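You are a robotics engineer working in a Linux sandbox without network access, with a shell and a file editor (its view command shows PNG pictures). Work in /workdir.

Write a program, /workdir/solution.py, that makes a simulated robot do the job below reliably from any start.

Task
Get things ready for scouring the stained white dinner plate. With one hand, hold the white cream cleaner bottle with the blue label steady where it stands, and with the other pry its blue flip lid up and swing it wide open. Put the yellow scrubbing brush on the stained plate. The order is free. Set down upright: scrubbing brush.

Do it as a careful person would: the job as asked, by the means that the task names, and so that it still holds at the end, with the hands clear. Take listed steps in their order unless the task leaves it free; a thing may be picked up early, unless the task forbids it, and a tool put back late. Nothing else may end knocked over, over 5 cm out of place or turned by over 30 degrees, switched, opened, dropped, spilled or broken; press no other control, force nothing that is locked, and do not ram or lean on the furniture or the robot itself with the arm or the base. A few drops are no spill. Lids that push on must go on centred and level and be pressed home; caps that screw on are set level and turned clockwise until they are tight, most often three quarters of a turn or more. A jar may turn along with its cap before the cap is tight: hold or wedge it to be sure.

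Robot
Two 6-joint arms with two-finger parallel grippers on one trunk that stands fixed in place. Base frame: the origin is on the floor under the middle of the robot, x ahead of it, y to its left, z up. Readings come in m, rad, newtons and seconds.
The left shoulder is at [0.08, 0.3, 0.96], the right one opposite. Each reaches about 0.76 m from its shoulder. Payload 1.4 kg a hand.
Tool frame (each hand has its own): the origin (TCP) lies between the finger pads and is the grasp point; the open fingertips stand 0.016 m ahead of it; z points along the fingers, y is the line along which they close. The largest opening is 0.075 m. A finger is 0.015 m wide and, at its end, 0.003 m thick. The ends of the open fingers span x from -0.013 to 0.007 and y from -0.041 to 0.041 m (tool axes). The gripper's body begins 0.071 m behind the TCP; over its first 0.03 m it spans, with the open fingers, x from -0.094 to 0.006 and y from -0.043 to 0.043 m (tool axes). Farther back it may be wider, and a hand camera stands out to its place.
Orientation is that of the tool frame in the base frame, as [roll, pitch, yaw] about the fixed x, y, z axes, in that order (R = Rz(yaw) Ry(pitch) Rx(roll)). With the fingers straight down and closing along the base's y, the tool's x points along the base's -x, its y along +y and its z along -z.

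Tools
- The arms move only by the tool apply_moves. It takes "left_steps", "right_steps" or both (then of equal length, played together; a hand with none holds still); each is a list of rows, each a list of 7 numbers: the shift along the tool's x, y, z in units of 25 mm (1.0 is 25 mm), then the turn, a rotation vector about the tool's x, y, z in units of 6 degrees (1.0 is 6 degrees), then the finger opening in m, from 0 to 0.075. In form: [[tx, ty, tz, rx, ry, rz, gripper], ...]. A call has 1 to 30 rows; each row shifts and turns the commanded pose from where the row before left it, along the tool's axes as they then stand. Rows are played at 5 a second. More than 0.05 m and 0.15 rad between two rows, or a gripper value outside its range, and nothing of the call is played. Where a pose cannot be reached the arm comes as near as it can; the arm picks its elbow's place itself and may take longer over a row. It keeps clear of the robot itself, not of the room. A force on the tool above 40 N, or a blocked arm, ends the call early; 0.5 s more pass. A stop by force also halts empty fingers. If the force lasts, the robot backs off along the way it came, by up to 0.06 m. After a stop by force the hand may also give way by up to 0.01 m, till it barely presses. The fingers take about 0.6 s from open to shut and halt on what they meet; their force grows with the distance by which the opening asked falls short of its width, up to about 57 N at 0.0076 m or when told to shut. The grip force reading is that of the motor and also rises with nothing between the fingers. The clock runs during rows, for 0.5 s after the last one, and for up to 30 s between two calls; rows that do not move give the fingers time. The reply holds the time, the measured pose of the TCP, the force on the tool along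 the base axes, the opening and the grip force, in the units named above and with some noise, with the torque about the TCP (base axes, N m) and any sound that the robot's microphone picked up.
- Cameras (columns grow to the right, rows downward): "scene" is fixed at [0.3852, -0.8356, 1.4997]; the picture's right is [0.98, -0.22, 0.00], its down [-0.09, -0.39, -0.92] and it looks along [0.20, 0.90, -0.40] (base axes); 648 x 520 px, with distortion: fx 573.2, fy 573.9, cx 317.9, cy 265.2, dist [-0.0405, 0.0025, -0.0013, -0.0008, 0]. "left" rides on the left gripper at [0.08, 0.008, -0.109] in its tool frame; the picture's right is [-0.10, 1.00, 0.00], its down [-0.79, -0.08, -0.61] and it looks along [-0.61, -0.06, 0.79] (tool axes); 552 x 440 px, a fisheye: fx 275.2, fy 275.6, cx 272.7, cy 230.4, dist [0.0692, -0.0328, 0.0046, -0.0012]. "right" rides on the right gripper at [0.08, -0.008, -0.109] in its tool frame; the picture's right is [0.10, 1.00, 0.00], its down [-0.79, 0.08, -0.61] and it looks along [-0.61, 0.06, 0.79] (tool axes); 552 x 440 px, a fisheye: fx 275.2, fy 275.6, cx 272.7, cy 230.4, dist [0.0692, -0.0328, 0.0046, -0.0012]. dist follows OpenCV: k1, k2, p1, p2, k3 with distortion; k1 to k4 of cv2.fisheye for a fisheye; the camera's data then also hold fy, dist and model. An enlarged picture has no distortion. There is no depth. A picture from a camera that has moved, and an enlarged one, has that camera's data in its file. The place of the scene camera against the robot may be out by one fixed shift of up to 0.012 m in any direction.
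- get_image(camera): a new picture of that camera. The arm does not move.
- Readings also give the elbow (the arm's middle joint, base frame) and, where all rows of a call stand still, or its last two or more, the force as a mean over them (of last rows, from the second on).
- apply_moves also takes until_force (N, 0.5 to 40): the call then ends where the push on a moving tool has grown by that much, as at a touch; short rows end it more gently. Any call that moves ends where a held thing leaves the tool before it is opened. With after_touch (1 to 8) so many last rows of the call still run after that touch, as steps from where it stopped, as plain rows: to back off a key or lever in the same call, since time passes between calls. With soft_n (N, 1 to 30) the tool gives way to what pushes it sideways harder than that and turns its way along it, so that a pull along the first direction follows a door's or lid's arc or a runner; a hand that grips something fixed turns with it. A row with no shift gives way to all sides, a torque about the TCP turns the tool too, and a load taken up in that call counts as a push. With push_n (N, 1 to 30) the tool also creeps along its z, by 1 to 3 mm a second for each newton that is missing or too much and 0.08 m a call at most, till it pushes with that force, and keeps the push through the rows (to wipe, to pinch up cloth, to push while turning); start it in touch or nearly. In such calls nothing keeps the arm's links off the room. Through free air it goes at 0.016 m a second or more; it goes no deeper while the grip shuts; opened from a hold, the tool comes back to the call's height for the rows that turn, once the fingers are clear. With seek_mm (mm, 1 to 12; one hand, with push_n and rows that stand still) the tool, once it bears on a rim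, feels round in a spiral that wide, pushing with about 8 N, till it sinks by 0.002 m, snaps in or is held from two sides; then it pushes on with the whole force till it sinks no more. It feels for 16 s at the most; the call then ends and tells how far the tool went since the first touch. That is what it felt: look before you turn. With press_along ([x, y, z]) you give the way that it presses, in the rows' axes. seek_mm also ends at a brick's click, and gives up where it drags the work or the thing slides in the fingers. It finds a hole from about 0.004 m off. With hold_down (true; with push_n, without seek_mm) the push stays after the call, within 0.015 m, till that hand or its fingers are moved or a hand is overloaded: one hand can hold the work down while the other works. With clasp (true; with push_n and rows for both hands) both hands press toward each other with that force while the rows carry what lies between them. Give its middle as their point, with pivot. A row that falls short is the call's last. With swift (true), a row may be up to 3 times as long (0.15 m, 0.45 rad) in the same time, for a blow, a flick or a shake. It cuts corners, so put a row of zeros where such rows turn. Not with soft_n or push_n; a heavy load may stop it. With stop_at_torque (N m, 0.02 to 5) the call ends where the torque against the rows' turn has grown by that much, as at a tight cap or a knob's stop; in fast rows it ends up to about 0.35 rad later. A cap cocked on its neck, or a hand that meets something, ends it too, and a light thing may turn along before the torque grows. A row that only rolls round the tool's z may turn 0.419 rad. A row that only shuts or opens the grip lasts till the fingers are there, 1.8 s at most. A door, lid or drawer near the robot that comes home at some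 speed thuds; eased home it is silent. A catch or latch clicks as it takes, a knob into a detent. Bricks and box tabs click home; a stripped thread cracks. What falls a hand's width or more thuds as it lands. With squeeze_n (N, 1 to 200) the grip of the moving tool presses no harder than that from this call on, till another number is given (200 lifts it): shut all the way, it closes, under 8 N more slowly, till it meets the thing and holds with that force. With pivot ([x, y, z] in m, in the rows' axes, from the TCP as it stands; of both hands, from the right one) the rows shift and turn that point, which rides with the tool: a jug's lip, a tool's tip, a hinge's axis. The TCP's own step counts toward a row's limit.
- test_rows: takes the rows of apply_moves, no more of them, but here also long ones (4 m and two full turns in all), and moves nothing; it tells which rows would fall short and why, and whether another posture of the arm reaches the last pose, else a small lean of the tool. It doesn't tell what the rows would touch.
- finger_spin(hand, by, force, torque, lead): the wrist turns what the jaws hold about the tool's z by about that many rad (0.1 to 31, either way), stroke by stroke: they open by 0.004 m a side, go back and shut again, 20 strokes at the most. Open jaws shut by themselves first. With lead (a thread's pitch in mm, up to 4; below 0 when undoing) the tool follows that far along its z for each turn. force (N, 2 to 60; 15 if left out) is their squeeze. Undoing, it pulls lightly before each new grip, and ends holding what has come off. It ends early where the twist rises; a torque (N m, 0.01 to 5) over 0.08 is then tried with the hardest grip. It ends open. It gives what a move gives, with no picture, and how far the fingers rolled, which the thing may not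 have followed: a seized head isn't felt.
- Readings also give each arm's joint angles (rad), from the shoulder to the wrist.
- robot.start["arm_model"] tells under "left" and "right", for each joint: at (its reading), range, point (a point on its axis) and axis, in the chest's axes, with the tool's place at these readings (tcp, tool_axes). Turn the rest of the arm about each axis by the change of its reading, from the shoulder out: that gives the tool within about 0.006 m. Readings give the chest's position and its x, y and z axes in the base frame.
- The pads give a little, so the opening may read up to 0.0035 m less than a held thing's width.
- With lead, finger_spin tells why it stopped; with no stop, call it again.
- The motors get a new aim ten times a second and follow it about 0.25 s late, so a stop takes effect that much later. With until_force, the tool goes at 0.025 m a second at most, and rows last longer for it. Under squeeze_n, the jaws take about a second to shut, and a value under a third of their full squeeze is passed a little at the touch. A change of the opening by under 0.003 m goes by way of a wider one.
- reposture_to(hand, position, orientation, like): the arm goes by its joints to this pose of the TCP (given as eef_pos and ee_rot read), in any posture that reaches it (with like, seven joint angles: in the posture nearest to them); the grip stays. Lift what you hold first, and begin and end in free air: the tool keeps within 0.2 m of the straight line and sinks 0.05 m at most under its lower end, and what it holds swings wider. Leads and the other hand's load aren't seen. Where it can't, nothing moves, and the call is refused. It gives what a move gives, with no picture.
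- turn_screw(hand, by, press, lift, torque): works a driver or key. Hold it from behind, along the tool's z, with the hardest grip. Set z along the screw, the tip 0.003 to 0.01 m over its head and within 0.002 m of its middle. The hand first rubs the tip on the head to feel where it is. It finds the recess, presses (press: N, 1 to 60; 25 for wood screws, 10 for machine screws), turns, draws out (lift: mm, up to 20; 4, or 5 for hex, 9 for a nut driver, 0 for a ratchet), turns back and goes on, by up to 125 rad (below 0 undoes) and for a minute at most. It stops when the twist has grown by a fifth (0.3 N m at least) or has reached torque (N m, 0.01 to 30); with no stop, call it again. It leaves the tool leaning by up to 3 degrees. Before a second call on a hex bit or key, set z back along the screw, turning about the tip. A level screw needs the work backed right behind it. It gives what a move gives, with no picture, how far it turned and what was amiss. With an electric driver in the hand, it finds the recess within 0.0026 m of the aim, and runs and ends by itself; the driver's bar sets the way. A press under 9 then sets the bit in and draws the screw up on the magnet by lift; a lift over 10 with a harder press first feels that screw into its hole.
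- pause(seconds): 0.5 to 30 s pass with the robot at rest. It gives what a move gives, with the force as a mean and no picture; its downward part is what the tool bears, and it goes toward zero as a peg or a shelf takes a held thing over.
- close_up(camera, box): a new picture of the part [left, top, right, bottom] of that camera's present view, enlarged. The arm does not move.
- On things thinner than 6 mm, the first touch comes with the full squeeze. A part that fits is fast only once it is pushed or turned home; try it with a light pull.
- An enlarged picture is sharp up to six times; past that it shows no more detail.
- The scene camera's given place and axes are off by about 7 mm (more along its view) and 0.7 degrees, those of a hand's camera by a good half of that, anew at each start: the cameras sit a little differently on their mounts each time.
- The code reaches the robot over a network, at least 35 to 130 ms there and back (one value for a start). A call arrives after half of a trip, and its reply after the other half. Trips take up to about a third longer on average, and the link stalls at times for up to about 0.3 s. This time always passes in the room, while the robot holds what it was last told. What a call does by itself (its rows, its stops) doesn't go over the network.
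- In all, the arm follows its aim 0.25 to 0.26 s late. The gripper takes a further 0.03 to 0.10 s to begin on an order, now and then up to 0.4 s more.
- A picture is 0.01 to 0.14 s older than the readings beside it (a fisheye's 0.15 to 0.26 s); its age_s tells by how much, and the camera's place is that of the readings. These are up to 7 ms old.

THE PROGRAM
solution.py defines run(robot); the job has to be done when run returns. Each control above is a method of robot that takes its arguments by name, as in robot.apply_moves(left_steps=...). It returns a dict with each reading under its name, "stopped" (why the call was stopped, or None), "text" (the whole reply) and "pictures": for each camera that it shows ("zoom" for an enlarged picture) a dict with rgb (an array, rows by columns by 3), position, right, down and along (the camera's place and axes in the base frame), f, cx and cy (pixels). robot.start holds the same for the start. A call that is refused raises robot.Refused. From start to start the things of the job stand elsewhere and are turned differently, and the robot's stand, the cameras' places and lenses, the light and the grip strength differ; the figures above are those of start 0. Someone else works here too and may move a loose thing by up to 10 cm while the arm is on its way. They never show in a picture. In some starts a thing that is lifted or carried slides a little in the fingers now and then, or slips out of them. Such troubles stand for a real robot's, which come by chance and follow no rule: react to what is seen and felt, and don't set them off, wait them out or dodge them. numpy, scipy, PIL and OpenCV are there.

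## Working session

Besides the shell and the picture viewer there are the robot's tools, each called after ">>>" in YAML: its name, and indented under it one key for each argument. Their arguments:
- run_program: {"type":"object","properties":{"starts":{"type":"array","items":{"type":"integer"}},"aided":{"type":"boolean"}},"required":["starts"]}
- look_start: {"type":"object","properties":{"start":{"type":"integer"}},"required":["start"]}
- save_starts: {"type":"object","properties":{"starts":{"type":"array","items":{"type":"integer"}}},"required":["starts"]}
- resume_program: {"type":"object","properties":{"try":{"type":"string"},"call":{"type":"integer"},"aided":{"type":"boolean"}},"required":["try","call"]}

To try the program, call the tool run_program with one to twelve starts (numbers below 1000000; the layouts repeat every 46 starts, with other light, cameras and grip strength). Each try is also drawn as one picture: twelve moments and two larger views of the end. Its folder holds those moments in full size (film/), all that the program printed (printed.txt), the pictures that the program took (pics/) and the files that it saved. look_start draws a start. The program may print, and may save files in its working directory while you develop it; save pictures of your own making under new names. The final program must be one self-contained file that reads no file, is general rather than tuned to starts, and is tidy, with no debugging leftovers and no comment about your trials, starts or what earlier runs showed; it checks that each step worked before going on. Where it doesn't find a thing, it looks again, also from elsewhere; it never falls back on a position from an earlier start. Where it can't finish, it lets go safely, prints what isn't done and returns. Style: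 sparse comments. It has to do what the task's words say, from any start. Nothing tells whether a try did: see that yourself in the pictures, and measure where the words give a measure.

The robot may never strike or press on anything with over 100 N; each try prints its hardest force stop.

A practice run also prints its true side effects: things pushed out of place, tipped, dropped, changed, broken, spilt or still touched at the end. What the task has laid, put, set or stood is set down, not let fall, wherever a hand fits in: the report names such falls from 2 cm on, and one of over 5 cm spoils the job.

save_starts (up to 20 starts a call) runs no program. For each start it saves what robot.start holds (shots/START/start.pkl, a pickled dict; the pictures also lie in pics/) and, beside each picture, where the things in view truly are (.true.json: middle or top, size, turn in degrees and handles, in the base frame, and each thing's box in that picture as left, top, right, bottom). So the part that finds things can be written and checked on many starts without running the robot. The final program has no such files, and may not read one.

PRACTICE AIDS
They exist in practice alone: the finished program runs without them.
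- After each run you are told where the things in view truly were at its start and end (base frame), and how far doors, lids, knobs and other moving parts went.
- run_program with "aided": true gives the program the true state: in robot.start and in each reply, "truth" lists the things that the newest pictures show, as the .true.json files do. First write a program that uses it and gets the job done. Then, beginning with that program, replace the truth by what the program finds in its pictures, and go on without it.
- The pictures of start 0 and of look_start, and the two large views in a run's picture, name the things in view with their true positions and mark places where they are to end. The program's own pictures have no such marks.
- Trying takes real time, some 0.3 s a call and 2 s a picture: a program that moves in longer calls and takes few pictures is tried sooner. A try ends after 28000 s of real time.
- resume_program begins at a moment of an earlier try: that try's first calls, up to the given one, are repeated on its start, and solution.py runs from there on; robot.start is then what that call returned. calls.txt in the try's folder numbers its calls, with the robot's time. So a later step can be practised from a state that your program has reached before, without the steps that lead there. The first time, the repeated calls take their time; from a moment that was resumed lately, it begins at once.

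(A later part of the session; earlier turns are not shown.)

>>> run_program:
  starts: [1534,1535,1536,1537,1538,1539,1540,1541,1542,1543,1544,1545]

```text
start 1534: the program ran to its end; ended at 404 s after 283 calls; force stops 0; side effects: none; picture: runs/098_start1534/film.png
truly, at the start (base frame, m): cream cleaner middle [0.474, 0.073, 1.003], turned 137.0 degrees; cream cleaner flip lid middle [0.474, 0.073, 1.11], turned to -0.0 degrees (shut 0.0, open 150.0); scrubbing brush middle [0.555, -0.127, 0.942], turned -66.0 degrees; dinner plate middle [0.771, -0.12, 0.912], turned -90.0 degrees; dishwasher power button middle [0.445, 0.28, 0.771], slid to -0.0 (shut 0.0, open 0.002); dishwasher program dial middle [0.436, 0.22, 0.777], turned to 0.0 degrees (shut 0.0, open 240.0); dishwasher start button middle [0.445, -0.06, 0.771], slid to -0.0 (shut 0.0, open 0.002); middle cupboard drawer middle [0.656, -0.386, 0.771], slid to 0.0 (shut 0.0, open 0.473)
truly, at the end (base frame, m): cream cleaner middle [0.474, 0.073, 1.003], turned 138.0 degrees; cream cleaner flip lid middle [0.448, 0.043, 1.114], turned to 150.0 degrees (shut 0.0, open 150.0); scrubbing brush middle [0.766, -0.115, 0.948], turned 14.0 degrees; dinner plate middle [0.77, -0.12, 0.912], turned -90.0 degrees; dishwasher program dial middle [0.436, 0.22, 0.777], turned to 0.0 degrees (shut 0.0, open 240.0)
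truly, parts that move: cream cleaner flip lid turns from 0 (shut) to 150 (open) degrees: -0 at the start, -0 to 150 on the way, 150 at the end; dishwasher power button slides from 0 (shut) to 2 (open) mm: -0 at the start, -0 to -0 on the way, -0 at the end; dishwasher program dial turns from 0 (shut) to 240 (open) degrees: 0 at the start, 0 to 0 on the way, 0 at the end; dishwasher start button slides from 0 (shut) to 2 (open) mm: -0 at the start, -0 to -0 on the way, -0 at the end; middle cupboard drawer slides from 0 (shut) to 473 (open) mm: 0 at the start, 0 to 0 on the way, 0 at the end
the right hand does not see the brush where it was

start 1535: the program ran to its end; ended at 288 s after 200 calls; force stops 0; side effects: none; picture: runs/098_start1535/film.png
truly, at the start (base frame, m): cream cleaner middle [0.458, 0.106, 1.003], turned -31.0 degrees; cream cleaner flip lid middle [0.458, 0.106, 1.11], turned to -0.0 degrees (shut 0.0, open 150.0); scrubbing brush middle [0.54, -0.135, 0.942], turned -45.0 degrees; dinner plate middle [0.77, -0.23, 0.912], turned -90.0 degrees; dishwasher power button middle [0.395, 0.23, 0.771], slid to -0.0 (shut 0.0, open 0.002); dishwasher program dial middle [0.386, 0.17, 0.777], turned to 0.0 degrees (shut 0.0, open 240.0); dishwasher start button middle [0.395, -0.11, 0.771], slid to -0.0 (shut 0.0, open 0.002); middle cupboard drawer middle [0.606, -0.436, 0.771], slid to 0.0 (shut 0.0, open 0.473)
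truly, at the end (base frame, m): cream cleaner middle [0.457, 0.104, 1.003], turned -32.0 degrees; cream cleaner flip lid middle [0.478, 0.137, 1.115], turned to 144.2 degrees (shut 0.0, open 150.0); scrubbing brush middle [0.771, -0.228, 0.948], turned 4.0 degrees; dinner plate middle [0.77, -0.23, 0.912], turned -90.0 degrees; dishwasher program dial middle [0.386, 0.17, 0.777], turned to 0.0 degrees (shut 0.0, open 240.0); dishwasher start button middle [0.395, -0.11, 0.771], slid to -0.0 (shut 0.0, open 0.002)
truly, parts that move: cream cleaner flip lid turns from 0 (shut) to 150 (open) degrees: -0 at the start, -0 to 144.2 on the way, 144.2 at the end; dishwasher power button slides from 0 (shut) to 2 (open) mm: -0 at the start, -0 to -0 on the way, -0 at the end; dishwasher program dial turns from 0 (shut) to 240 (open) degrees: 0 at the start, 0 to 0 on the way, 0 at the end; dishwasher start button slides from 0 (shut) to 2 (open) mm: -0 at the start, -0 to -0 on the way, -0 at the end; middle cupboard drawer slides from 0 (shut) to 473 (open) mm: 0 at the start, 0 to 0 on the way, 0 at the end

start 1536: the program ran to its end; ended at 325 s after 218 calls; force stops 0; side effects: none; picture: runs/098_start1536/film.png
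truly, at the start (base frame, m): cream cleaner middle [0.393, 0.281, 1.003], turned 98.0 degrees; cream cleaner flip lid middle [0.393, 0.281, 1.11], turned to -0.0 degrees (shut 0.0, open 150.0); scrubbing brush middle [0.433, 0.156, 0.942], turned -180.0 degrees; dinner plate middle [0.751, -0.033, 0.912], turned 179.0 degrees; dishwasher start button middle [0.395, -0.06, 0.771], slid to -0.0 (shut 0.0, open 0.002); middle cupboard drawer middle [0.606, -0.386, 0.771], slid to 0.0 (shut 0.0, open 0.473); dishwasher power button middle [0.395, 0.28, 0.771], slid to -0.0 (shut 0.0, open 0.002); dishwasher program dial middle [0.386, 0.22, 0.777], turned to 0.0 degrees (shut 0.0, open 240.0); teaspoon middle [0.65, -0.55, 0.907], turned -90.0 degrees
truly, at the end (base frame, m): cream cleaner middle [0.391, 0.282, 1.003], turned 99.0 degrees; cream cleaner flip lid middle [0.352, 0.276, 1.114], turned to 150.0 degrees (shut 0.0, open 150.0); scrubbing brush middle [0.75, -0.031, 0.948], turned -159.0 degrees; dinner plate middle [0.751, -0.033, 0.912], turned 179.0 degrees; dishwasher program dial middle [0.386, 0.22, 0.777], turned to 0.0 degrees (shut 0.0, open 240.0)
truly, parts that move: cream cleaner flip lid turns from 0 (shut) to 150 (open) degrees: -0 at the start, -0 to 150 on the way, 150 at the end; dishwasher start button slides from 0 (shut) to 2 (open) mm: -0 at the start, -0 to -0 on the way, -0 at the end; middle cupboard drawer slides from 0 (shut) to 473 (open) mm: 0 at the start, 0 to 0 on the way, 0 at the end; dishwasher power button slides from 0 (shut) to 2 (open) mm: -0 at the start, -0 to -0 on the way, -0 at the end; dishwasher program dial turns from 0 (shut) to 240 (open) degrees: 0 at the start, 0 to 0 on the way, 0 at the end

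start 1537: the program ran to its end; ended at 293 s after 196 calls; force stops 0; side effects: none; picture: runs/098_start1537/film.png
truly, at the start (base frame, m): cream cleaner middle [0.407, 0.122, 1.003], turned 13.0 degrees; cream cleaner flip lid middle [0.407, 0.122, 1.11], turned to -0.0 degrees (shut 0.0, open 150.0); scrubbing brush middle [0.527, -0.021, 0.942], turned -173.0 degrees; dinner plate middle [0.77, -0.162, 0.912], turned -90.0 degrees; dishwasher power button middle [0.395, 0.18, 0.771], slid to -0.0 (shut 0.0, open 0.002); dishwasher start button middle [0.395, -0.16, 0.771], slid to -0.0 (shut 0.0, open 0.002); dishwasher program dial middle [0.386, 0.12, 0.777], turned to 0.0 degrees (shut 0.0, open 240.0); middle cupboard drawer middle [0.606, -0.486, 0.771], slid to 0.0 (shut 0.0, open 0.473)
truly, at the end (base frame, m): cream cleaner middle [0.409, 0.125, 1.003], turned 13.0 degrees; cream cleaner flip lid middle [0.401, 0.163, 1.114], turned to 150.0 degrees (shut 0.0, open 150.0); scrubbing brush middle [0.767, -0.157, 0.948], turned -170.0 degrees; dinner plate middle [0.77, -0.162, 0.912], turned -90.0 degrees; dishwasher start button middle [0.395, -0.16, 0.771], slid to -0.0 (shut 0.0, open 0.002); dishwasher program dial middle [0.386, 0.12, 0.777], turned to 0.0 degrees (shut 0.0, open 240.0)
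truly, parts that move: cream cleaner flip lid turns from 0 (shut) to 150 (open) degrees: -0 at the start, -0 to 150 on the way, 150 at the end; dishwasher power button slides from 0 (shut) to 2 (open) mm: -0 at the start, -0 to -0 on the way, -0 at the end; dishwasher start button slides from 0 (shut) to 2 (open) mm: -0 at the start, -0 to -0 on the way, -0 at the end; dishwasher program dial turns from 0 (shut) to 240 (open) degrees: 0 at the start, 0 to 0 on the way, 0 at the end; middle cupboard drawer slides from 0 (shut) to 473 (open) mm: 0 at the start, 0 to 0 on the way, 0 at the end

start 1538: the program ran to its end; ended at 512 s after 370 calls; force stops 0; side effects: none; picture: runs/098_start1538/film.png
truly, at the start (base frame, m): cream cleaner middle [0.605, 0.04, 1.003], turned 110.0 degrees; cream cleaner flip lid middle [0.605, 0.04, 1.11], turned to -0.0 degrees (shut 0.0, open 150.0); scrubbing brush middle [0.467, -0.019, 0.942], turned 101.0 degrees; dinner plate middle [0.82, -0.187, 0.912], turned -90.0 degrees; dishwasher power button middle [0.445, 0.28, 0.771], slid to -0.0 (shut 0.0, open 0.002); dishwasher program dial middle [0.436, 0.22, 0.777], turned to 0.0 degrees (shut 0.0, open 240.0); dishwasher start button middle [0.445, -0.06, 0.771], slid to -0.0 (shut 0.0, open 0.002); middle cupboard drawer middle [0.656, -0.386, 0.771], slid to 0.0 (shut 0.0, open 0.473)
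truly, at the end (base frame, m): cream cleaner middle [0.605, 0.038, 1.003], turned 110.0 degrees; cream cleaner flip lid middle [0.568, 0.025, 1.114], turned to 150.0 degrees (shut 0.0, open 150.0); scrubbing brush middle [0.825, -0.187, 0.948], turned 6.0 degrees; dinner plate middle [0.821, -0.187, 0.912], turned -90.0 degrees; dishwasher program dial middle [0.436, 0.22, 0.777], turned to 0.0 degrees (shut 0.0, open 240.0); dishwasher power button middle [0.445, 0.28, 0.771], slid to -0.0 (shut 0.0, open 0.002)
truly, parts that move: cream cleaner flip lid turns from 0 (shut) to 150 (open) degrees: -0 at the start, -0 to 150 on the way, 150 at the end; dishwasher power button slides from 0 (shut) to 2 (open) mm: -0 at the start, -0 to -0 on the way, -0 at the end; dishwasher program dial turns from 0 (shut) to 240 (open) degrees: 0 at the start, 0 to 0 on the way, 0 at the end; dishwasher start button slides from 0 (shut) to 2 (open) mm: -0 at the start, -0 to -0 on the way, -0 at the end; middle cupboard drawer slides from 0 (shut) to 473 (open) mm: 0 at the start, 0 to 0 on the way, 0 at the end
the right hand was stopped: stopped in row 3 (right hand): the held thing left the tool; the commanded pose is now the measured one

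start 1539: the program ran to its end; ended at 347 s after 243 calls; force stops 0; side effects: none; picture: runs/098_start1539/film.png
truly, at the start (base frame, m): cream cleaner middle [0.559, 0.11, 1.003], turned 151.0 degrees; cream cleaner flip lid middle [0.559, 0.11, 1.11], turned to -0.0 degrees (shut 0.0, open 150.0); scrubbing brush middle [0.547, -0.146, 0.942], turned -144.0 degrees; dinner plate middle [0.818, -0.125, 0.912], turned 92.0 degrees; dishwasher start button middle [0.495, -0.21, 0.771], slid to -0.0 (shut 0.0, open 0.002); dishwasher power button middle [0.495, 0.13, 0.771], slid to -0.0 (shut 0.0, open 0.002); dishwasher program dial middle [0.486, 0.07, 0.777], turned to 0.0 degrees (shut 0.0, open 240.0); middle cupboard drawer middle [0.706, -0.536, 0.771], slid to 0.0 (shut 0.0, open 0.473)
truly, at the end (base frame, m): cream cleaner middle [0.56, 0.107, 1.003], turned 147.0 degrees; cream cleaner flip lid middle [0.539, 0.074, 1.114], turned to 149.7 degrees (shut 0.0, open 150.0); scrubbing brush middle [0.815, -0.113, 0.948], turned 179.0 degrees; dinner plate middle [0.818, -0.125, 0.912], turned 92.0 degrees
truly, parts that move: cream cleaner flip lid turns from 0 (shut) to 150 (open) degrees: -0 at the start, -0 to 149.7 on the way, 149.7 at the end; dishwasher start button slides from 0 (shut) to 2 (open) mm: -0 at the start, -0 to -0 on the way, -0 at the end; dishwasher power button slides from 0 (shut) to 2 (open) mm: -0 at the start, -0 to -0 on the way, -0 at the end; dishwasher program dial turns from 0 (shut) to 240 (open) degrees: 0 at the start, 0 to 0 on the way, 0 at the end; middle cupboard drawer slides from 0 (shut) to 473 (open) mm: 0 at the start, 0 to 0 on the way, 0 at the end

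start 1540: the program ran to its end; ended at 256 s after 183 calls; force stops 0; side effects: none; picture: runs/098_start1540/film.png
truly, at the start (base frame, m): cream cleaner middle [0.492, 0.198, 1.003], turned 49.0 degrees; cream cleaner flip lid middle [0.492, 0.198, 1.11], turned to -0.0 degrees (shut 0.0, open 150.0); scrubbing brush middle [0.506, -0.078, 0.942], turned -122.0 degrees; dinner plate middle [0.82, -0.185, 0.912], turned -90.0 degrees; dishwasher start button middle [0.445, -0.26, 0.771], slid to -0.0 (shut 0.0, open 0.002); dishwasher power button middle [0.445, 0.08, 0.771], slid to -0.0 (shut 0.0, open 0.002); dishwasher program dial middle [0.436, 0.02, 0.777], turned to 0.0 degrees (shut 0.0, open 240.0)
truly, at the end (base frame, m): cream cleaner middle [0.494, 0.2, 1.003], turned 49.0 degrees; cream cleaner flip lid middle [0.464, 0.226, 1.114], turned to 150.0 degrees (shut 0.0, open 150.0); scrubbing brush middle [0.811, -0.185, 0.948], turned -158.0 degrees; dinner plate middle [0.816, -0.186, 0.912], turned -90.0 degrees; dishwasher start button middle [0.445, -0.26, 0.771], slid to -0.0 (shut 0.0, open 0.002)
truly, parts that move: cream cleaner flip lid turns from 0 (shut) to 150 (open) degrees: -0 at the start, -0 to 150 on the way, 150 at the end; dishwasher start button slides from 0 (shut) to 2 (open) mm: -0 at the start, -0 to -0 on the way, -0 at the end; dishwasher power button slides from 0 (shut) to 2 (open) mm: -0 at the start, -0 to -0 on the way, -0 at the end; dishwasher program dial turns from 0 (shut) to 240 (open) degrees: 0 at the start, 0 to 0 on the way, 0 at the end; pull nozzle slides from 0 (shut) to 4 (open) mm: -0 at the start, -0 to -0 on the way, -0 at the end

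start 1541: the program ran to its end; ended at 338 s after 228 calls; force stops 0; side effects: none; picture: runs/098_start1541/film.png
truly, at the start (base frame, m): cream cleaner middle [0.534, 0.281, 1.003], turned -112.0 degrees; cream cleaner flip lid middle [0.534, 0.281, 1.11], turned to -0.0 degrees (shut 0.0, open 150.0); scrubbing brush middle [0.503, 0.029, 0.942], turned -25.0 degrees; dinner plate middle [0.77, -0.09, 0.912], turned -90.0 degrees; dishwasher power button middle [0.395, 0.23, 0.771], slid to -0.0 (shut 0.0, open 0.002); dishwasher program dial middle [0.386, 0.17, 0.777], turned to 0.0 degrees (shut 0.0, open 240.0); dishwasher start button middle [0.395, -0.11, 0.771], slid to -0.0 (shut 0.0, open 0.002); middle cupboard drawer middle [0.606, -0.436, 0.771], slid to 0.0 (shut 0.0, open 0.473)
truly, at the end (base frame, m): cream cleaner middle [0.534, 0.283, 1.003], turned -112.0 degrees; cream cleaner flip lid middle [0.57, 0.269, 1.115], turned to 146.7 degrees (shut 0.0, open 150.0); scrubbing brush middle [0.768, -0.093, 0.948], turned 16.0 degrees; dinner plate middle [0.77, -0.09, 0.912], turned -90.0 degrees; dishwasher program dial middle [0.386, 0.17, 0.777], turned to 0.0 degrees (shut 0.0, open 240.0)
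truly, parts that move: cream cleaner flip lid turns from 0 (shut) to 150 (open) degrees: -0 at the start, -0 to 146.7 on the way, 146.7 at the end; dishwasher power button slides from 0 (shut) to 2 (open) mm: -0 at the start, -0 to -0 on the way, -0 at the end; dishwasher program dial turns from 0 (shut) to 240 (open) degrees: 0 at the start, 0 to 0 on the way, 0 at the end; dishwasher start button slides from 0 (shut) to 2 (open) mm: -0 at the start, -0 to -0 on the way, -0 at the end; middle cupboard drawer slides from 0 (shut) to 473 (open) mm: 0 at the start, 0 to 0 on the way, 0 at the end; pull nozzle slides from 0 (shut) to 4 (open) mm: -0 at the start, -0 to -0 on the way, -0 at the end
the brush has been moved

start 1542: the program ran to its end; ended at 403 s after 298 calls; force stops 0; side effects: none; picture: runs/098_start1542/film.png
truly, at the start (base frame, m): cream cleaner middle [0.516, 0.172, 1.003], turned 76.0 degrees; cream cleaner flip lid middle [0.516, 0.172, 1.11], turned to -0.0 degrees (shut 0.0, open 150.0); scrubbing brush middle [0.579, -0.039, 0.942], turned 41.0 degrees; dinner plate middle [0.82, -0.16, 0.912], turned -90.0 degrees; dishwasher start button middle [0.445, -0.26, 0.771], slid to -0.0 (shut 0.0, open 0.002); dishwasher power button middle [0.445, 0.08, 0.771], slid to -0.0 (shut 0.0, open 0.002); dishwasher program dial middle [0.436, 0.02, 0.777], turned to 0.0 degrees (shut 0.0, open 240.0)
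truly, at the end (base frame, m): cream cleaner middle [0.516, 0.174, 1.003], turned 76.0 degrees; cream cleaner flip lid middle [0.478, 0.183, 1.114], turned to 150.0 degrees (shut 0.0, open 150.0); scrubbing brush middle [0.819, -0.163, 0.948], turned 9.0 degrees; dinner plate middle [0.82, -0.16, 0.912], turned -90.0 degrees; dishwasher start button middle [0.445, -0.26, 0.771], slid to -0.0 (shut 0.0, open 0.002)
truly, parts that move: cream cleaner flip lid turns from 0 (shut) to 150 (open) degrees: -0 at the start, -0 to 150 on the way, 150 at the end; dishwasher start button slides from 0 (shut) to 2 (open) mm: -0 at the start, -0 to -0 on the way, -0 at the end; dishwasher power button slides from 0 (shut) to 2 (open) mm: -0 at the start, -0 to -0 on the way, -0 at the end; dishwasher program dial turns from 0 (shut) to 240 (open) degrees: 0 at the start, 0 to 0 on the way, 0 at the end; middle cupboard drawer slides from 0 (shut) to 473 (open) mm: 0 at the start, 0 to 0 on the way, 0 at the end; pull nozzle slides from 0 (shut) to 4 (open) mm: -0 at the start, -0 to -0 on the way, -0 at the end
the brush has been moved
the right hand was stopped: stopped in row 1 (right hand): the held thing left the tool; the commanded pose is now the measured one

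start 1543: the program ran to its end; ended at 331 s after 231 calls; force stops 0; side effects: none; picture: runs/098_start1543/film.png
truly, at the start (base frame, m): cream cleaner middle [0.621, 0.212, 1.003], turned 84.0 degrees; cream cleaner flip lid middle [0.621, 0.212, 1.11], turned to -0.0 degrees (shut 0.0, open 150.0); scrubbing brush middle [0.623, -0.103, 0.942], turned 89.0 degrees; dinner plate middle [0.82, -0.159, 0.912], turned -90.0 degrees; dishwasher start button middle [0.445, -0.26, 0.771], slid to -0.0 (shut 0.0, open 0.002); dishwasher power button middle [0.445, 0.08, 0.771], slid to -0.0 (shut 0.0, open 0.002); dishwasher program dial middle [0.436, 0.02, 0.777], turned to 0.0 degrees (shut 0.0, open 240.0)
truly, at the end (base frame, m): cream cleaner middle [0.62, 0.209, 1.003], turned 82.0 degrees; cream cleaner flip lid middle [0.58, 0.215, 1.114], turned to 150.0 degrees (shut 0.0, open 150.0); scrubbing brush middle [0.818, -0.158, 0.948], turned 36.0 degrees; dinner plate middle [0.82, -0.159, 0.912], turned -90.0 degrees; dishwasher start button middle [0.445, -0.26, 0.771], slid to -0.0 (shut 0.0, open 0.002)
truly, parts that move: cream cleaner flip lid turns from 0 (shut) to 150 (open) degrees: -0 at the start, -0 to 150 on the way, 150 at the end; dishwasher start button slides from 0 (shut) to 2 (open) mm: -0 at the start, -0 to -0 on the way, -0 at the end; dishwasher power button slides from 0 (shut) to 2 (open) mm: -0 at the start, -0 to -0 on the way, -0 at the end; dishwasher program dial turns from 0 (shut) to 240 (open) degrees: 0 at the start, 0 to 0 on the way, 0 at the end; pull nozzle slides from 0 (shut) to 4 (open) mm: -0 at the start, -0 to -0 on the way, -0 at the end; plug ring turns from 0 (shut) to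 100 (open) degrees: -0 at the start, -0 to -0 on the way, -0 at the end

start 1544: the program ran to its end; ended at 360 s after 249 calls; force stops 0; side effects: none; picture: runs/098_start1544/film.png
truly, at the start (base frame, m): cream cleaner middle [0.584, 0.143, 1.003], turned 49.0 degrees; cream cleaner flip lid middle [0.584, 0.143, 1.11], turned to -0.0 degrees (shut 0.0, open 150.0); scrubbing brush middle [0.553, -0.143, 0.942], turned 103.0 degrees; dinner plate middle [0.82, -0.179, 0.912], turned -90.0 degrees; dishwasher start button middle [0.445, -0.26, 0.771], slid to -0.0 (shut 0.0, open 0.002); dishwasher power button middle [0.445, 0.08, 0.771], slid to -0.0 (shut 0.0, open 0.002); dishwasher program dial middle [0.436, 0.02, 0.777], turned to 0.0 degrees (shut 0.0, open 240.0)
truly, at the end (base frame, m): cream cleaner middle [0.584, 0.143, 1.003], turned 50.0 degrees; cream cleaner flip lid middle [0.554, 0.169, 1.114], turned to 147.9 degrees (shut 0.0, open 150.0); scrubbing brush middle [0.82, -0.178, 0.948], turned 20.0 degrees; dinner plate middle [0.82, -0.179, 0.912], turned -90.0 degrees; dishwasher start button middle [0.445, -0.26, 0.771], slid to -0.0 (shut 0.0, open 0.002)
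truly, parts that move: cream cleaner flip lid turns from 0 (shut) to 150 (open) degrees: -0 at the start, -0 to 147.9 on the way, 147.9 at the end; dishwasher start button slides from 0 (shut) to 2 (open) mm: -0 at the start, -0 to -0 on the way, -0 at the end; dishwasher power button slides from 0 (shut) to 2 (open) mm: -0 at the start, -0 to -0 on the way, -0 at the end; dishwasher program dial turns from 0 (shut) to 240 (open) degrees: 0 at the start, 0 to 0 on the way, 0 at the end; pull nozzle slides from 0 (shut) to 4 (open) mm: -0 at the start, -0 to -0 on the way, -0 at the end
the right hand does not see the brush where it was

start 1545: the program ran to its end; ended at 566 s after 392 calls; force stops 0; side effects: none; picture: runs/098_start1545/film.png
truly, at the start (base frame, m): cream cleaner middle [0.632, 0.268, 1.003], turned -62.0 degrees; cream cleaner flip lid middle [0.632, 0.268, 1.11], turned to -0.0 degrees (shut 0.0, open 150.0); scrubbing brush middle [0.573, -0.041, 0.942], turned -93.0 degrees; dinner plate middle [0.803, -0.082, 0.912], turned 86.0 degrees; dishwasher power button middle [0.445, 0.23, 0.771], slid to -0.0 (shut 0.0, open 0.002); dishwasher program dial middle [0.436, 0.17, 0.777], turned to 0.0 degrees (shut 0.0, open 240.0); dishwasher start button middle [0.445, -0.11, 0.771], slid to -0.0 (shut 0.0, open 0.002); middle cupboard drawer middle [0.656, -0.436, 0.771], slid to 0.0 (shut 0.0, open 0.473)
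truly, at the end (base frame, m): cream cleaner middle [0.629, 0.261, 1.003], turned -63.0 degrees; cream cleaner flip lid middle [0.664, 0.279, 1.114], turned to 147.4 degrees (shut 0.0, open 150.0); scrubbing brush middle [0.8, -0.08, 0.948], turned -165.0 degrees; dinner plate middle [0.803, -0.082, 0.912], turned 86.0 degrees; dishwasher power button middle [0.445, 0.23, 0.771], slid to -0.0 (shut 0.0, open 0.002); dishwasher program dial middle [0.436, 0.17, 0.777], turned to 0.0 degrees (shut 0.0, open 240.0)
truly, parts that move: cream cleaner flip lid turns from 0 (shut) to 150 (open) degrees: -0 at the start, -0 to 147.4 on the way, 147.4 at the end; dishwasher power button slides from 0 (shut) to 2 (open) mm: -0 at the start, -0 to -0 on the way, -0 at the end; dishwasher program dial turns from 0 (shut) to 240 (open) degrees: 0 at the start, 0 to 0 on the way, 0 at the end; dishwasher start button slides from 0 (shut) to 2 (open) mm: -0 at the start, -0 to -0 on the way, -0 at the end; middle cupboard drawer slides from 0 (shut) to 473 (open) mm: 0 at the start, 0 to 0 on the way, 0 at the end; pull nozzle slides from 0 (shut) to 4 (open) mm: -0 at the start, -0 to -0 on the way, -0 at the end
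the bottle is too far for the right hand
```

```bash
cd /workdir; cmp solution.py dev/final_v14.py && echo same; for s in 1534 1538 1542 1545; do echo "== $s"; cat runs/098_start$s/printed.txt; done
```

```text
same
== 1534
the right hand does not see the brush where it was
== 1538
the right hand was stopped: stopped in row 3 (right hand): the held thing left the tool; the commanded pose is now the measured one
== 1542
the brush has been moved
the right hand was stopped: stopped in row 1 (right hand): the held thing left the tool; the commanded pose is now the measured one
== 1545
the bottle is too far for the right hand
```

View /workdir/runs/098_start1545/film.png

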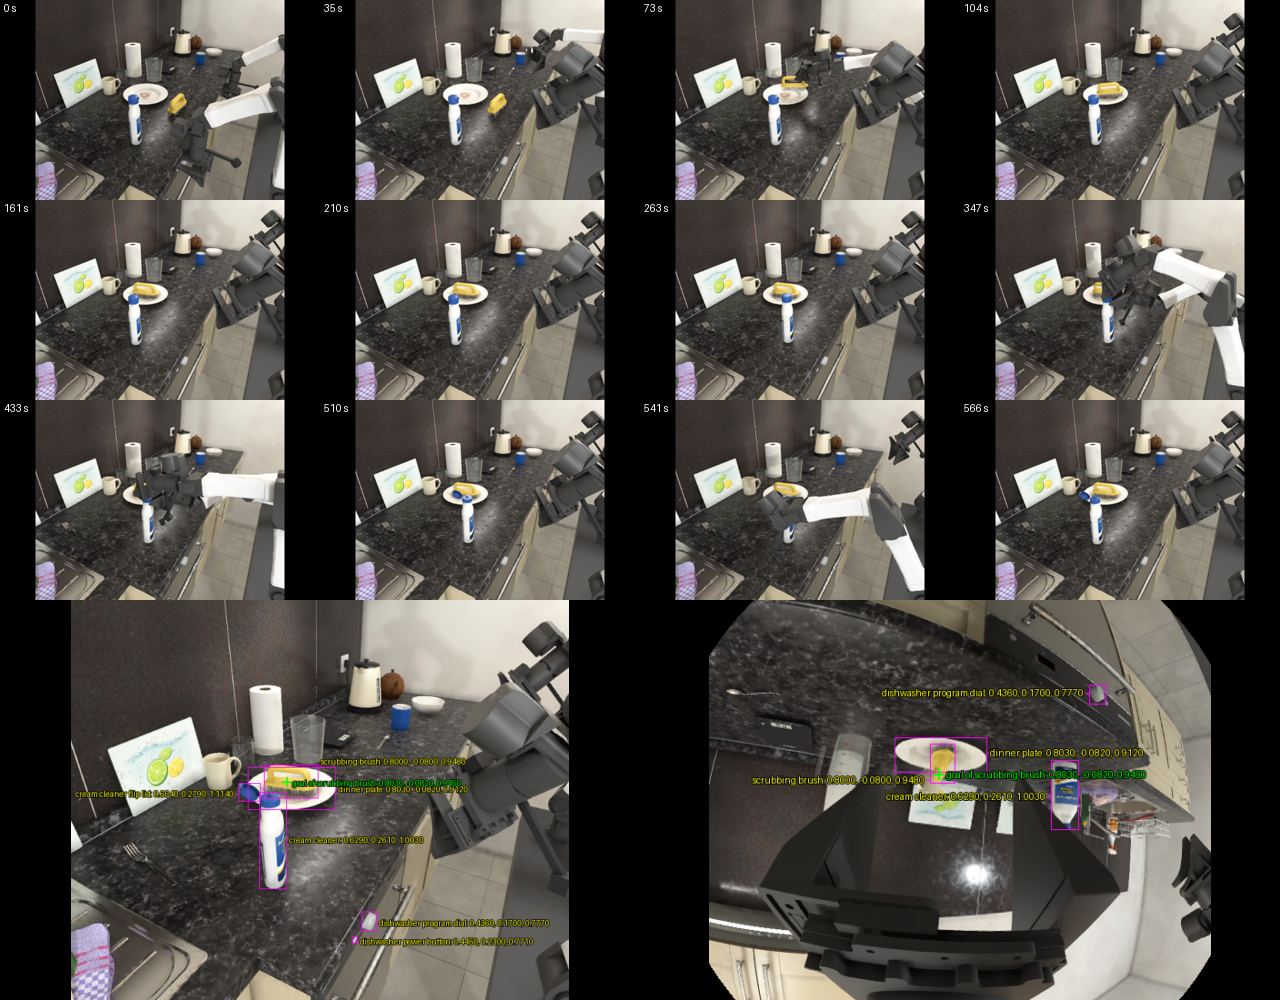

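>>> run_program:
  starts: [1546,1547,1548,1549,1550,1551,1552,1553,1554,1555]

```text
start 1546: the program ran to its end; ended at 424 s after 295 calls; force stops 0; side effects: none; picture: runs/099_start1546/film.png
truly, at the start (base frame, m): cream cleaner middle [0.527, 0.098, 1.003], turned -103.0 degrees; cream cleaner flip lid middle [0.527, 0.098, 1.11], turned to -0.0 degrees (shut 0.0, open 150.0); scrubbing brush middle [0.578, -0.107, 0.942], turned 13.0 degrees; dinner plate middle [0.82, -0.154, 0.912], turned -90.0 degrees; dishwasher start button middle [0.445, -0.26, 0.771], slid to -0.0 (shut 0.0, open 0.002); dishwasher power button middle [0.445, 0.08, 0.771], slid to -0.0 (shut 0.0, open 0.002); dishwasher program dial middle [0.436, 0.02, 0.777], turned to 0.0 degrees (shut 0.0, open 240.0)
truly, at the end (base frame, m): cream cleaner middle [0.527, 0.099, 1.003], turned -103.0 degrees; cream cleaner flip lid middle [0.565, 0.09, 1.115], turned to 146.1 degrees (shut 0.0, open 150.0); scrubbing brush middle [0.817, -0.151, 0.948], turned 11.0 degrees; dinner plate middle [0.816, -0.155, 0.912], turned -90.0 degrees; dishwasher start button middle [0.445, -0.26, 0.771], slid to -0.0 (shut 0.0, open 0.002)
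truly, parts that move: cream cleaner flip lid turns from 0 (shut) to 150 (open) degrees: -0 at the start, -0 to 146.1 on the way, 146.1 at the end; dishwasher start button slides from 0 (shut) to 2 (open) mm: -0 at the start, -0 to -0 on the way, -0 at the end; dishwasher power button slides from 0 (shut) to 2 (open) mm: -0 at the start, -0 to -0 on the way, -0 at the end; dishwasher program dial turns from 0 (shut) to 240 (open) degrees: 0 at the start, 0 to 0 on the way, 0 at the end
the brush has been moved
the right hand was stopped: stopped in row 1 (right hand): the held thing left the tool; the commanded pose is now the measured one
the right hand was stopped: stopped in row 1 (right hand): the held thing left the tool; the commanded pose is now the measured one

start 1547: the program ran to its end; ended at 433 s after 294 calls; force stops 0; side effects: none; picture: runs/099_start1547/film.png
truly, at the start (base frame, m): cream cleaner middle [0.519, 0.079, 1.003], turned -21.0 degrees; cream cleaner flip lid middle [0.519, 0.079, 1.11], turned to -0.0 degrees (shut 0.0, open 150.0); scrubbing brush middle [0.384, -0.188, 0.942], turned 170.0 degrees; dinner plate middle [0.659, -0.288, 0.912], turned -98.0 degrees; dishwasher power button middle [0.345, 0.18, 0.771], slid to -0.0 (shut 0.0, open 0.002); dishwasher program dial middle [0.336, 0.12, 0.777], turned to 0.0 degrees (shut 0.0, open 240.0); middle cupboard drawer middle [0.556, -0.486, 0.771], slid to 0.0 (shut 0.0, open 0.473); dishwasher start button middle [0.345, -0.16, 0.771], slid to -0.0 (shut 0.0, open 0.002); teaspoon middle [0.6, -0.65, 0.907], turned -90.0 degrees
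truly, at the end (base frame, m): cream cleaner middle [0.522, 0.079, 1.003], turned -21.0 degrees; cream cleaner flip lid middle [0.535, 0.116, 1.114], turned to 150.0 degrees (shut 0.0, open 150.0); scrubbing brush middle [0.66, -0.29, 0.948], turned -178.0 degrees; dinner plate middle [0.66, -0.288, 0.912], turned -98.0 degrees; dishwasher power button middle [0.345, 0.18, 0.771], slid to -0.0 (shut 0.0, open 0.002); dishwasher program dial middle [0.336, 0.12, 0.777], turned to 0.0 degrees (shut 0.0, open 240.0); dishwasher start button middle [0.345, -0.16, 0.771], slid to -0.0 (shut 0.0, open 0.002)
truly, parts that move: cream cleaner flip lid turns from 0 (shut) to 150 (open) degrees: -0 at the start, -0 to 150 on the way, 150 at the end; dishwasher power button slides from 0 (shut) to 2 (open) mm: -0 at the start, -0 to -0 on the way, -0 at the end; dishwasher program dial turns from 0 (shut) to 240 (open) degrees: 0 at the start, 0 to 0 on the way, 0 at the end; middle cupboard drawer slides from 0 (shut) to 473 (open) mm: 0 at the start, 0 to 0 on the way, 0 at the end; dishwasher start button slides from 0 (shut) to 2 (open) mm: -0 at the start, -0 to -0 on the way, -0 at the end
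the right hand was stopped: stopped in row 1 (right hand): the held thing left the tool; the commanded pose is now the measured one

start 1548: the program ran to its end; ended at 284 s after 199 calls; force stops 0; side effects: none; picture: runs/099_start1548/film.png
truly, at the start (base frame, m): cream cleaner middle [0.504, 0.098, 1.003], turned -3.0 degrees; cream cleaner flip lid middle [0.504, 0.098, 1.11], turned to -0.0 degrees (shut 0.0, open 150.0); scrubbing brush middle [0.496, -0.088, 0.942], turned -3.0 degrees; dinner plate middle [0.742, -0.131, 0.912], turned 86.0 degrees; dishwasher power button middle [0.395, 0.28, 0.771], slid to -0.0 (shut 0.0, open 0.002); dishwasher program dial middle [0.386, 0.22, 0.777], turned to 0.0 degrees (shut 0.0, open 240.0); dishwasher start button middle [0.395, -0.06, 0.771], slid to -0.0 (shut 0.0, open 0.002); middle cupboard drawer middle [0.606, -0.386, 0.771], slid to 0.0 (shut 0.0, open 0.473); teaspoon middle [0.65, -0.55, 0.907], turned -90.0 degrees
truly, at the end (base frame, m): cream cleaner middle [0.506, 0.098, 1.003], turned -3.0 degrees; cream cleaner flip lid middle [0.508, 0.137, 1.114], turned to 150.0 degrees (shut 0.0, open 150.0); scrubbing brush middle [0.738, -0.132, 0.948], turned 12.0 degrees; dinner plate middle [0.742, -0.131, 0.912], turned 86.0 degrees; dishwasher program dial middle [0.386, 0.22, 0.777], turned to 0.0 degrees (shut 0.0, open 240.0)
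truly, parts that move: cream cleaner flip lid turns from 0 (shut) to 150 (open) degrees: -0 at the start, -0 to 150 on the way, 150 at the end; dishwasher power button slides from 0 (shut) to 2 (open) mm: -0 at the start, -0 to -0 on the way, -0 at the end; dishwasher program dial turns from 0 (shut) to 240 (open) degrees: 0 at the start, 0 to 0 on the way, 0 at the end; dishwasher start button slides from 0 (shut) to 2 (open) mm: -0 at the start, -0 to -0 on the way, -0 at the end; middle cupboard drawer slides from 0 (shut) to 473 (open) mm: 0 at the start, 0 to 0 on the way, 0 at the end

start 1549: the program ran to its end; ended at 337 s after 241 calls; force stops 0; side effects: none; picture: runs/099_start1549/film.png
truly, at the start (base frame, m): cream cleaner middle [0.538, 0.247, 1.003], turned 39.0 degrees; cream cleaner flip lid middle [0.538, 0.247, 1.11], turned to -0.0 degrees (shut 0.0, open 150.0); scrubbing brush middle [0.518, -0.011, 0.942], turned 85.0 degrees; dinner plate middle [0.754, -0.149, 0.912], turned -87.0 degrees; dishwasher start button middle [0.395, -0.21, 0.771], slid to -0.0 (shut 0.0, open 0.002); dishwasher power button middle [0.395, 0.13, 0.771], slid to -0.0 (shut 0.0, open 0.002); dishwasher program dial middle [0.386, 0.07, 0.777], turned to 0.0 degrees (shut 0.0, open 240.0); middle cupboard drawer middle [0.606, -0.536, 0.771], slid to 0.0 (shut 0.0, open 0.473)
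truly, at the end (base frame, m): cream cleaner middle [0.538, 0.247, 1.003], turned 39.0 degrees; cream cleaner flip lid middle [0.513, 0.278, 1.114], turned to 150.0 degrees (shut 0.0, open 150.0); scrubbing brush middle [0.756, -0.145, 0.948], turned 14.0 degrees; dinner plate middle [0.754, -0.149, 0.912], turned -87.0 degrees; dishwasher start button middle [0.395, -0.21, 0.771], slid to -0.0 (shut 0.0, open 0.002); dishwasher power button middle [0.395, 0.13, 0.771], slid to -0.0 (shut 0.0, open 0.002)
truly, parts that move: cream cleaner flip lid turns from 0 (shut) to 150 (open) degrees: -0 at the start, -0 to 150 on the way, 150 at the end; dishwasher start button slides from 0 (shut) to 2 (open) mm: -0 at the start, -0 to -0 on the way, -0 at the end; dishwasher power button slides from 0 (shut) to 2 (open) mm: -0 at the start, -0 to -0 on the way, -0 at the end; dishwasher program dial turns from 0 (shut) to 240 (open) degrees: 0 at the start, 0 to 0 on the way, 0 at the end; middle cupboard drawer slides from 0 (shut) to 473 (open) mm: 0 at the start, 0 to 0 on the way, 0 at the end; pull nozzle slides from 0 (shut) to 4 (open) mm: -0 at the start, -0 to -0 on the way, -0 at the end
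the right hand does not see the brush where it was

start 1550: the program ran to its end; ended at 257 s after 180 calls; force stops 0; side effects: none; picture: runs/099_start1550/film.png
truly, at the start (base frame, m): cream cleaner middle [0.491, 0.045, 1.003], turned 126.0 degrees; cream cleaner flip lid middle [0.491, 0.045, 1.11], turned to -0.0 degrees (shut 0.0, open 150.0); scrubbing brush middle [0.476, -0.276, 0.942], turned 121.0 degrees; dinner plate middle [0.755, -0.283, 0.912], turned -111.0 degrees; dishwasher start button middle [0.445, -0.26, 0.771], slid to -0.0 (shut 0.0, open 0.002); dishwasher power button middle [0.445, 0.08, 0.771], slid to -0.0 (shut 0.0, open 0.002); dishwasher program dial middle [0.436, 0.02, 0.777], turned to 0.0 degrees (shut 0.0, open 240.0)
truly, at the end (base frame, m): cream cleaner middle [0.491, 0.042, 1.003], turned 125.0 degrees; cream cleaner flip lid middle [0.459, 0.019, 1.114], turned to 150.0 degrees (shut 0.0, open 150.0); scrubbing brush middle [0.752, -0.275, 0.948], turned 172.0 degrees; dinner plate middle [0.755, -0.283, 0.912], turned -111.0 degrees; dishwasher start button middle [0.445, -0.26, 0.771], slid to -0.0 (shut 0.0, open 0.002)
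truly, parts that move: cream cleaner flip lid turns from 0 (shut) to 150 (open) degrees: -0 at the start, -0 to 150 on the way, 150 at the end; dishwasher start button slides from 0 (shut) to 2 (open) mm: -0 at the start, -0 to -0 on the way, -0 at the end; dishwasher power button slides from 0 (shut) to 2 (open) mm: -0 at the start, -0 to -0 on the way, -0 at the end; dishwasher program dial turns from 0 (shut) to 240 (open) degrees: 0 at the start, 0 to 0 on the way, 0 at the end; middle cupboard drawer slides from 0 (shut) to 473 (open) mm: 0 at the start, 0 to 0 on the way, 0 at the end

start 1551: the program ran to its end; ended at 770 s after 486 calls; force stops 0; side effects: none; picture: runs/099_start1551/film.png
truly, at the start (base frame, m): cream cleaner middle [0.526, 0.284, 1.003], turned -25.0 degrees; cream cleaner flip lid middle [0.526, 0.284, 1.11], turned to -0.0 degrees (shut 0.0, open 150.0); scrubbing brush middle [0.506, -0.146, 0.942], turned 130.0 degrees; dinner plate middle [0.752, -0.087, 0.912], turned 87.0 degrees; dishwasher power button middle [0.395, 0.28, 0.771], slid to -0.0 (shut 0.0, open 0.002); dishwasher program dial middle [0.386, 0.22, 0.777], turned to 0.0 degrees (shut 0.0, open 240.0); dishwasher start button middle [0.395, -0.06, 0.771], slid to -0.0 (shut 0.0, open 0.002); middle cupboard drawer middle [0.606, -0.386, 0.771], slid to 0.0 (shut 0.0, open 0.473); teaspoon middle [0.65, -0.55, 0.907], turned -90.0 degrees
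truly, at the end (base frame, m): cream cleaner middle [0.525, 0.283, 1.003], turned -25.0 degrees; cream cleaner flip lid middle [0.542, 0.318, 1.115], turned to 145.3 degrees (shut 0.0, open 150.0); scrubbing brush middle [0.539, 0.041, 0.942], turned 21.0 degrees; dinner plate middle [0.752, -0.087, 0.912], turned 87.0 degrees; dishwasher program dial middle [0.386, 0.22, 0.777], turned to 0.0 degrees (shut 0.0, open 240.0); dishwasher power button middle [0.395, 0.28, 0.771], slid to -0.0 (shut 0.0, open 0.002)
truly, parts that move: cream cleaner flip lid turns from 0 (shut) to 150 (open) degrees: -0 at the start, -0 to 145.3 on the way, 145.3 at the end; dishwasher power button slides from 0 (shut) to 2 (open) mm: -0 at the start, -0 to -0 on the way, -0 at the end; dishwasher program dial turns from 0 (shut) to 240 (open) degrees: 0 at the start, 0 to 0 on the way, 0 at the end; dishwasher start button slides from 0 (shut) to 2 (open) mm: -0 at the start, -0 to -0 on the way, -0 at the end; middle cupboard drawer slides from 0 (shut) to 473 (open) mm: 0 at the start, 0 to 0 on the way, 0 at the end; pull nozzle slides from 0 (shut) to 4 (open) mm: -0 at the start, -0 to -0 on the way, -0 at the end
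the brush has been moved
the left hand was stopped: stopped in row 2 (left hand): the held thing left the tool; the commanded pose is now the measured one
the right hand was stopped: stopped in row 1 (right hand): the held thing left the tool; the commanded pose is now the measured one
the left hand was stopped: stopped in row 1 (left hand): the held thing left the tool; the commanded pose is now the measured one
the right hand was stopped: stopped in row 3 (right hand): the held thing left the tool; the commanded pose is now the measured one
the left hand was stopped: stopped in row 1 (left hand): the held thing left the tool; the commanded pose is now the measured one
Not done: the brush does not stand on the plate.

start 1552: the program ran to its end; ended at 380 s after 260 calls; force stops 0; side effects: none; picture: runs/099_start1552/film.png
truly, at the start (base frame, m): cream cleaner middle [0.588, 0.036, 1.003], turned -30.0 degrees; cream cleaner flip lid middle [0.588, 0.036, 1.11], turned to -0.0 degrees (shut 0.0, open 150.0); scrubbing brush middle [0.582, -0.19, 0.942], turned -98.0 degrees; dinner plate middle [0.77, -0.17, 0.912], turned -90.0 degrees; dishwasher power button middle [0.445, 0.23, 0.771], slid to -0.0 (shut 0.0, open 0.002); dishwasher program dial middle [0.436, 0.17, 0.777], turned to 0.0 degrees (shut 0.0, open 240.0); dishwasher start button middle [0.445, -0.11, 0.771], slid to -0.0 (shut 0.0, open 0.002); middle cupboard drawer middle [0.656, -0.436, 0.771], slid to 0.0 (shut 0.0, open 0.473)
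truly, at the end (base frame, m): cream cleaner middle [0.589, 0.034, 1.003], turned -34.0 degrees; cream cleaner flip lid middle [0.611, 0.067, 1.114], turned to 150.0 degrees (shut 0.0, open 150.0); scrubbing brush middle [0.768, -0.166, 0.948], turned -160.0 degrees; dinner plate middle [0.77, -0.17, 0.912], turned -90.0 degrees; dishwasher program dial middle [0.436, 0.17, 0.777], turned to 0.0 degrees (shut 0.0, open 240.0)
truly, parts that move: cream cleaner flip lid turns from 0 (shut) to 150 (open) degrees: -0 at the start, -0 to 150 on the way, 150 at the end; dishwasher power button slides from 0 (shut) to 2 (open) mm: -0 at the start, -0 to -0 on the way, -0 at the end; dishwasher program dial turns from 0 (shut) to 240 (open) degrees: 0 at the start, 0 to 0 on the way, 0 at the end; dishwasher start button slides from 0 (shut) to 2 (open) mm: -0 at the start, -0 to -0 on the way, -0 at the end; middle cupboard drawer slides from 0 (shut) to 473 (open) mm: 0 at the start, 0 to 0 on the way, 0 at the end

start 1553: the program ran to its end; ended at 403 s after 290 calls; force stops 0; side effects: none; picture: runs/099_start1553/film.png
truly, at the start (base frame, m): cream cleaner middle [0.616, -0.005, 1.003], turned -10.0 degrees; cream cleaner flip lid middle [0.616, -0.005, 1.11], turned to -0.0 degrees (shut 0.0, open 150.0); scrubbing brush middle [0.49, -0.231, 0.942], turned -72.0 degrees; dinner plate middle [0.77, -0.293, 0.912], turned -90.0 degrees; dishwasher power button middle [0.395, 0.18, 0.771], slid to -0.0 (shut 0.0, open 0.002); dishwasher start button middle [0.395, -0.16, 0.771], slid to -0.0 (shut 0.0, open 0.002); dishwasher program dial middle [0.386, 0.12, 0.777], turned to 0.0 degrees (shut 0.0, open 240.0); middle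 cupboard drawer middle [0.606, -0.486, 0.771], slid to 0.0 (shut 0.0, open 0.473)
truly, at the end (base frame, m): cream cleaner middle [0.619, -0.003, 1.003], turned -6.0 degrees; cream cleaner flip lid middle [0.623, 0.037, 1.114], turned to 150.0 degrees (shut 0.0, open 150.0); scrubbing brush middle [0.767, -0.294, 0.948], turned 1.0 degrees; dinner plate middle [0.77, -0.293, 0.912], turned -90.0 degrees; dishwasher start button middle [0.395, -0.16, 0.771], slid to -0.0 (shut 0.0, open 0.002); dishwasher program dial middle [0.386, 0.12, 0.777], turned to 0.0 degrees (shut 0.0, open 240.0)
truly, parts that move: cream cleaner flip lid turns from 0 (shut) to 150 (open) degrees: -0 at the start, -0 to 150 on the way, 150 at the end; dishwasher power button slides from 0 (shut) to 2 (open) mm: -0 at the start, -0 to -0 on the way, -0 at the end; dishwasher start button slides from 0 (shut) to 2 (open) mm: -0 at the start, -0 to -0 on the way, -0 at the end; dishwasher program dial turns from 0 (shut) to 240 (open) degrees: 0 at the start, 0 to 0 on the way, 0 at the end; middle cupboard drawer slides from 0 (shut) to 473 (open) mm: 0 at the start, 0 to 0 on the way, 0 at the end

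start 1554: the program ran to its end; ended at 392 s after 274 calls; force stops 0; side effects: none; picture: runs/099_start1554/film.png
truly, at the start (base frame, m): cream cleaner middle [0.588, 0.171, 1.003], turned 68.0 degrees; cream cleaner flip lid middle [0.588, 0.171, 1.11], turned to -0.0 degrees (shut 0.0, open 150.0); scrubbing brush middle [0.454, -0.001, 0.942], turned 24.0 degrees; dinner plate middle [0.77, -0.006, 0.912], turned -90.0 degrees; dishwasher power button middle [0.395, 0.23, 0.771], slid to -0.0 (shut 0.0, open 0.002); dishwasher program dial middle [0.386, 0.17, 0.777], turned to 0.0 degrees (shut 0.0, open 240.0); dishwasher start button middle [0.395, -0.11, 0.771], slid to -0.0 (shut 0.0, open 0.002); middle cupboard drawer middle [0.606, -0.436, 0.771], slid to 0.0 (shut 0.0, open 0.473)
truly, at the end (base frame, m): cream cleaner middle [0.594, 0.166, 1.003], turned 66.0 degrees; cream cleaner flip lid middle [0.558, 0.182, 1.114], turned to 150.0 degrees (shut 0.0, open 150.0); scrubbing brush middle [0.769, -0.007, 0.948], turned 35.0 degrees; dinner plate middle [0.77, -0.006, 0.912], turned -90.0 degrees; dishwasher program dial middle [0.386, 0.17, 0.777], turned to 0.0 degrees (shut 0.0, open 240.0); dishwasher start button middle [0.395, -0.11, 0.771], slid to -0.0 (shut 0.0, open 0.002)
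truly, parts that move: cream cleaner flip lid turns from 0 (shut) to 150 (open) degrees: -0 at the start, -0 to 150 on the way, 150 at the end; dishwasher power button slides from 0 (shut) to 2 (open) mm: -0 at the start, -0 to -0 on the way, -0 at the end; dishwasher program dial turns from 0 (shut) to 240 (open) degrees: 0 at the start, 0 to 0 on the way, 0 at the end; dishwasher start button slides from 0 (shut) to 2 (open) mm: -0 at the start, -0 to -0 on the way, -0 at the end; middle cupboard drawer slides from 0 (shut) to 473 (open) mm: 0 at the start, 0 to 0 on the way, 0 at the end
the brush has been moved

start 1555: the program ran to its end; ended at 368 s after 258 calls; force stops 0; side effects: none; picture: runs/099_start1555/film.png
truly, at the start (base frame, m): cream cleaner middle [0.491, -0.065, 1.003], turned 23.0 degrees; cream cleaner flip lid middle [0.491, -0.065, 1.11], turned to -0.0 degrees (shut 0.0, open 150.0); scrubbing brush middle [0.586, -0.299, 0.942], turned 88.0 degrees; dinner plate middle [0.786, -0.266, 0.912], turned -177.0 degrees; dishwasher power button middle [0.445, 0.23, 0.771], slid to -0.0 (shut 0.0, open 0.002); dishwasher program dial middle [0.436, 0.17, 0.777], turned to 0.0 degrees (shut 0.0, open 240.0); dishwasher start button middle [0.445, -0.11, 0.771], slid to -0.0 (shut 0.0, open 0.002); middle cupboard drawer middle [0.656, -0.436, 0.771], slid to 0.0 (shut 0.0, open 0.473)
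truly, at the end (base frame, m): cream cleaner middle [0.491, -0.059, 1.003], turned 24.0 degrees; cream cleaner flip lid middle [0.475, -0.023, 1.114], turned to 148.9 degrees (shut 0.0, open 150.0); scrubbing brush middle [0.781, -0.268, 0.948], turned 3.0 degrees; dinner plate middle [0.785, -0.266, 0.912], turned -177.0 degrees; dishwasher program dial middle [0.436, 0.17, 0.777], turned to 0.0 degrees (shut 0.0, open 240.0)
truly, parts that move: cream cleaner flip lid turns from 0 (shut) to 150 (open) degrees: -0 at the start, -0 to 148.9 on the way, 148.9 at the end; dishwasher power button slides from 0 (shut) to 2 (open) mm: -0 at the start, -0 to -0 on the way, -0 at the end; dishwasher program dial turns from 0 (shut) to 240 (open) degrees: 0 at the start, 0 to 0 on the way, 0 at the end; dishwasher start button slides from 0 (shut) to 2 (open) mm: -0 at the start, -0 to -0 on the way, -0 at the end; middle cupboard drawer slides from 0 (shut) to 473 (open) mm: 0 at the start, 0 to 0 on the way, 0 at the end
```

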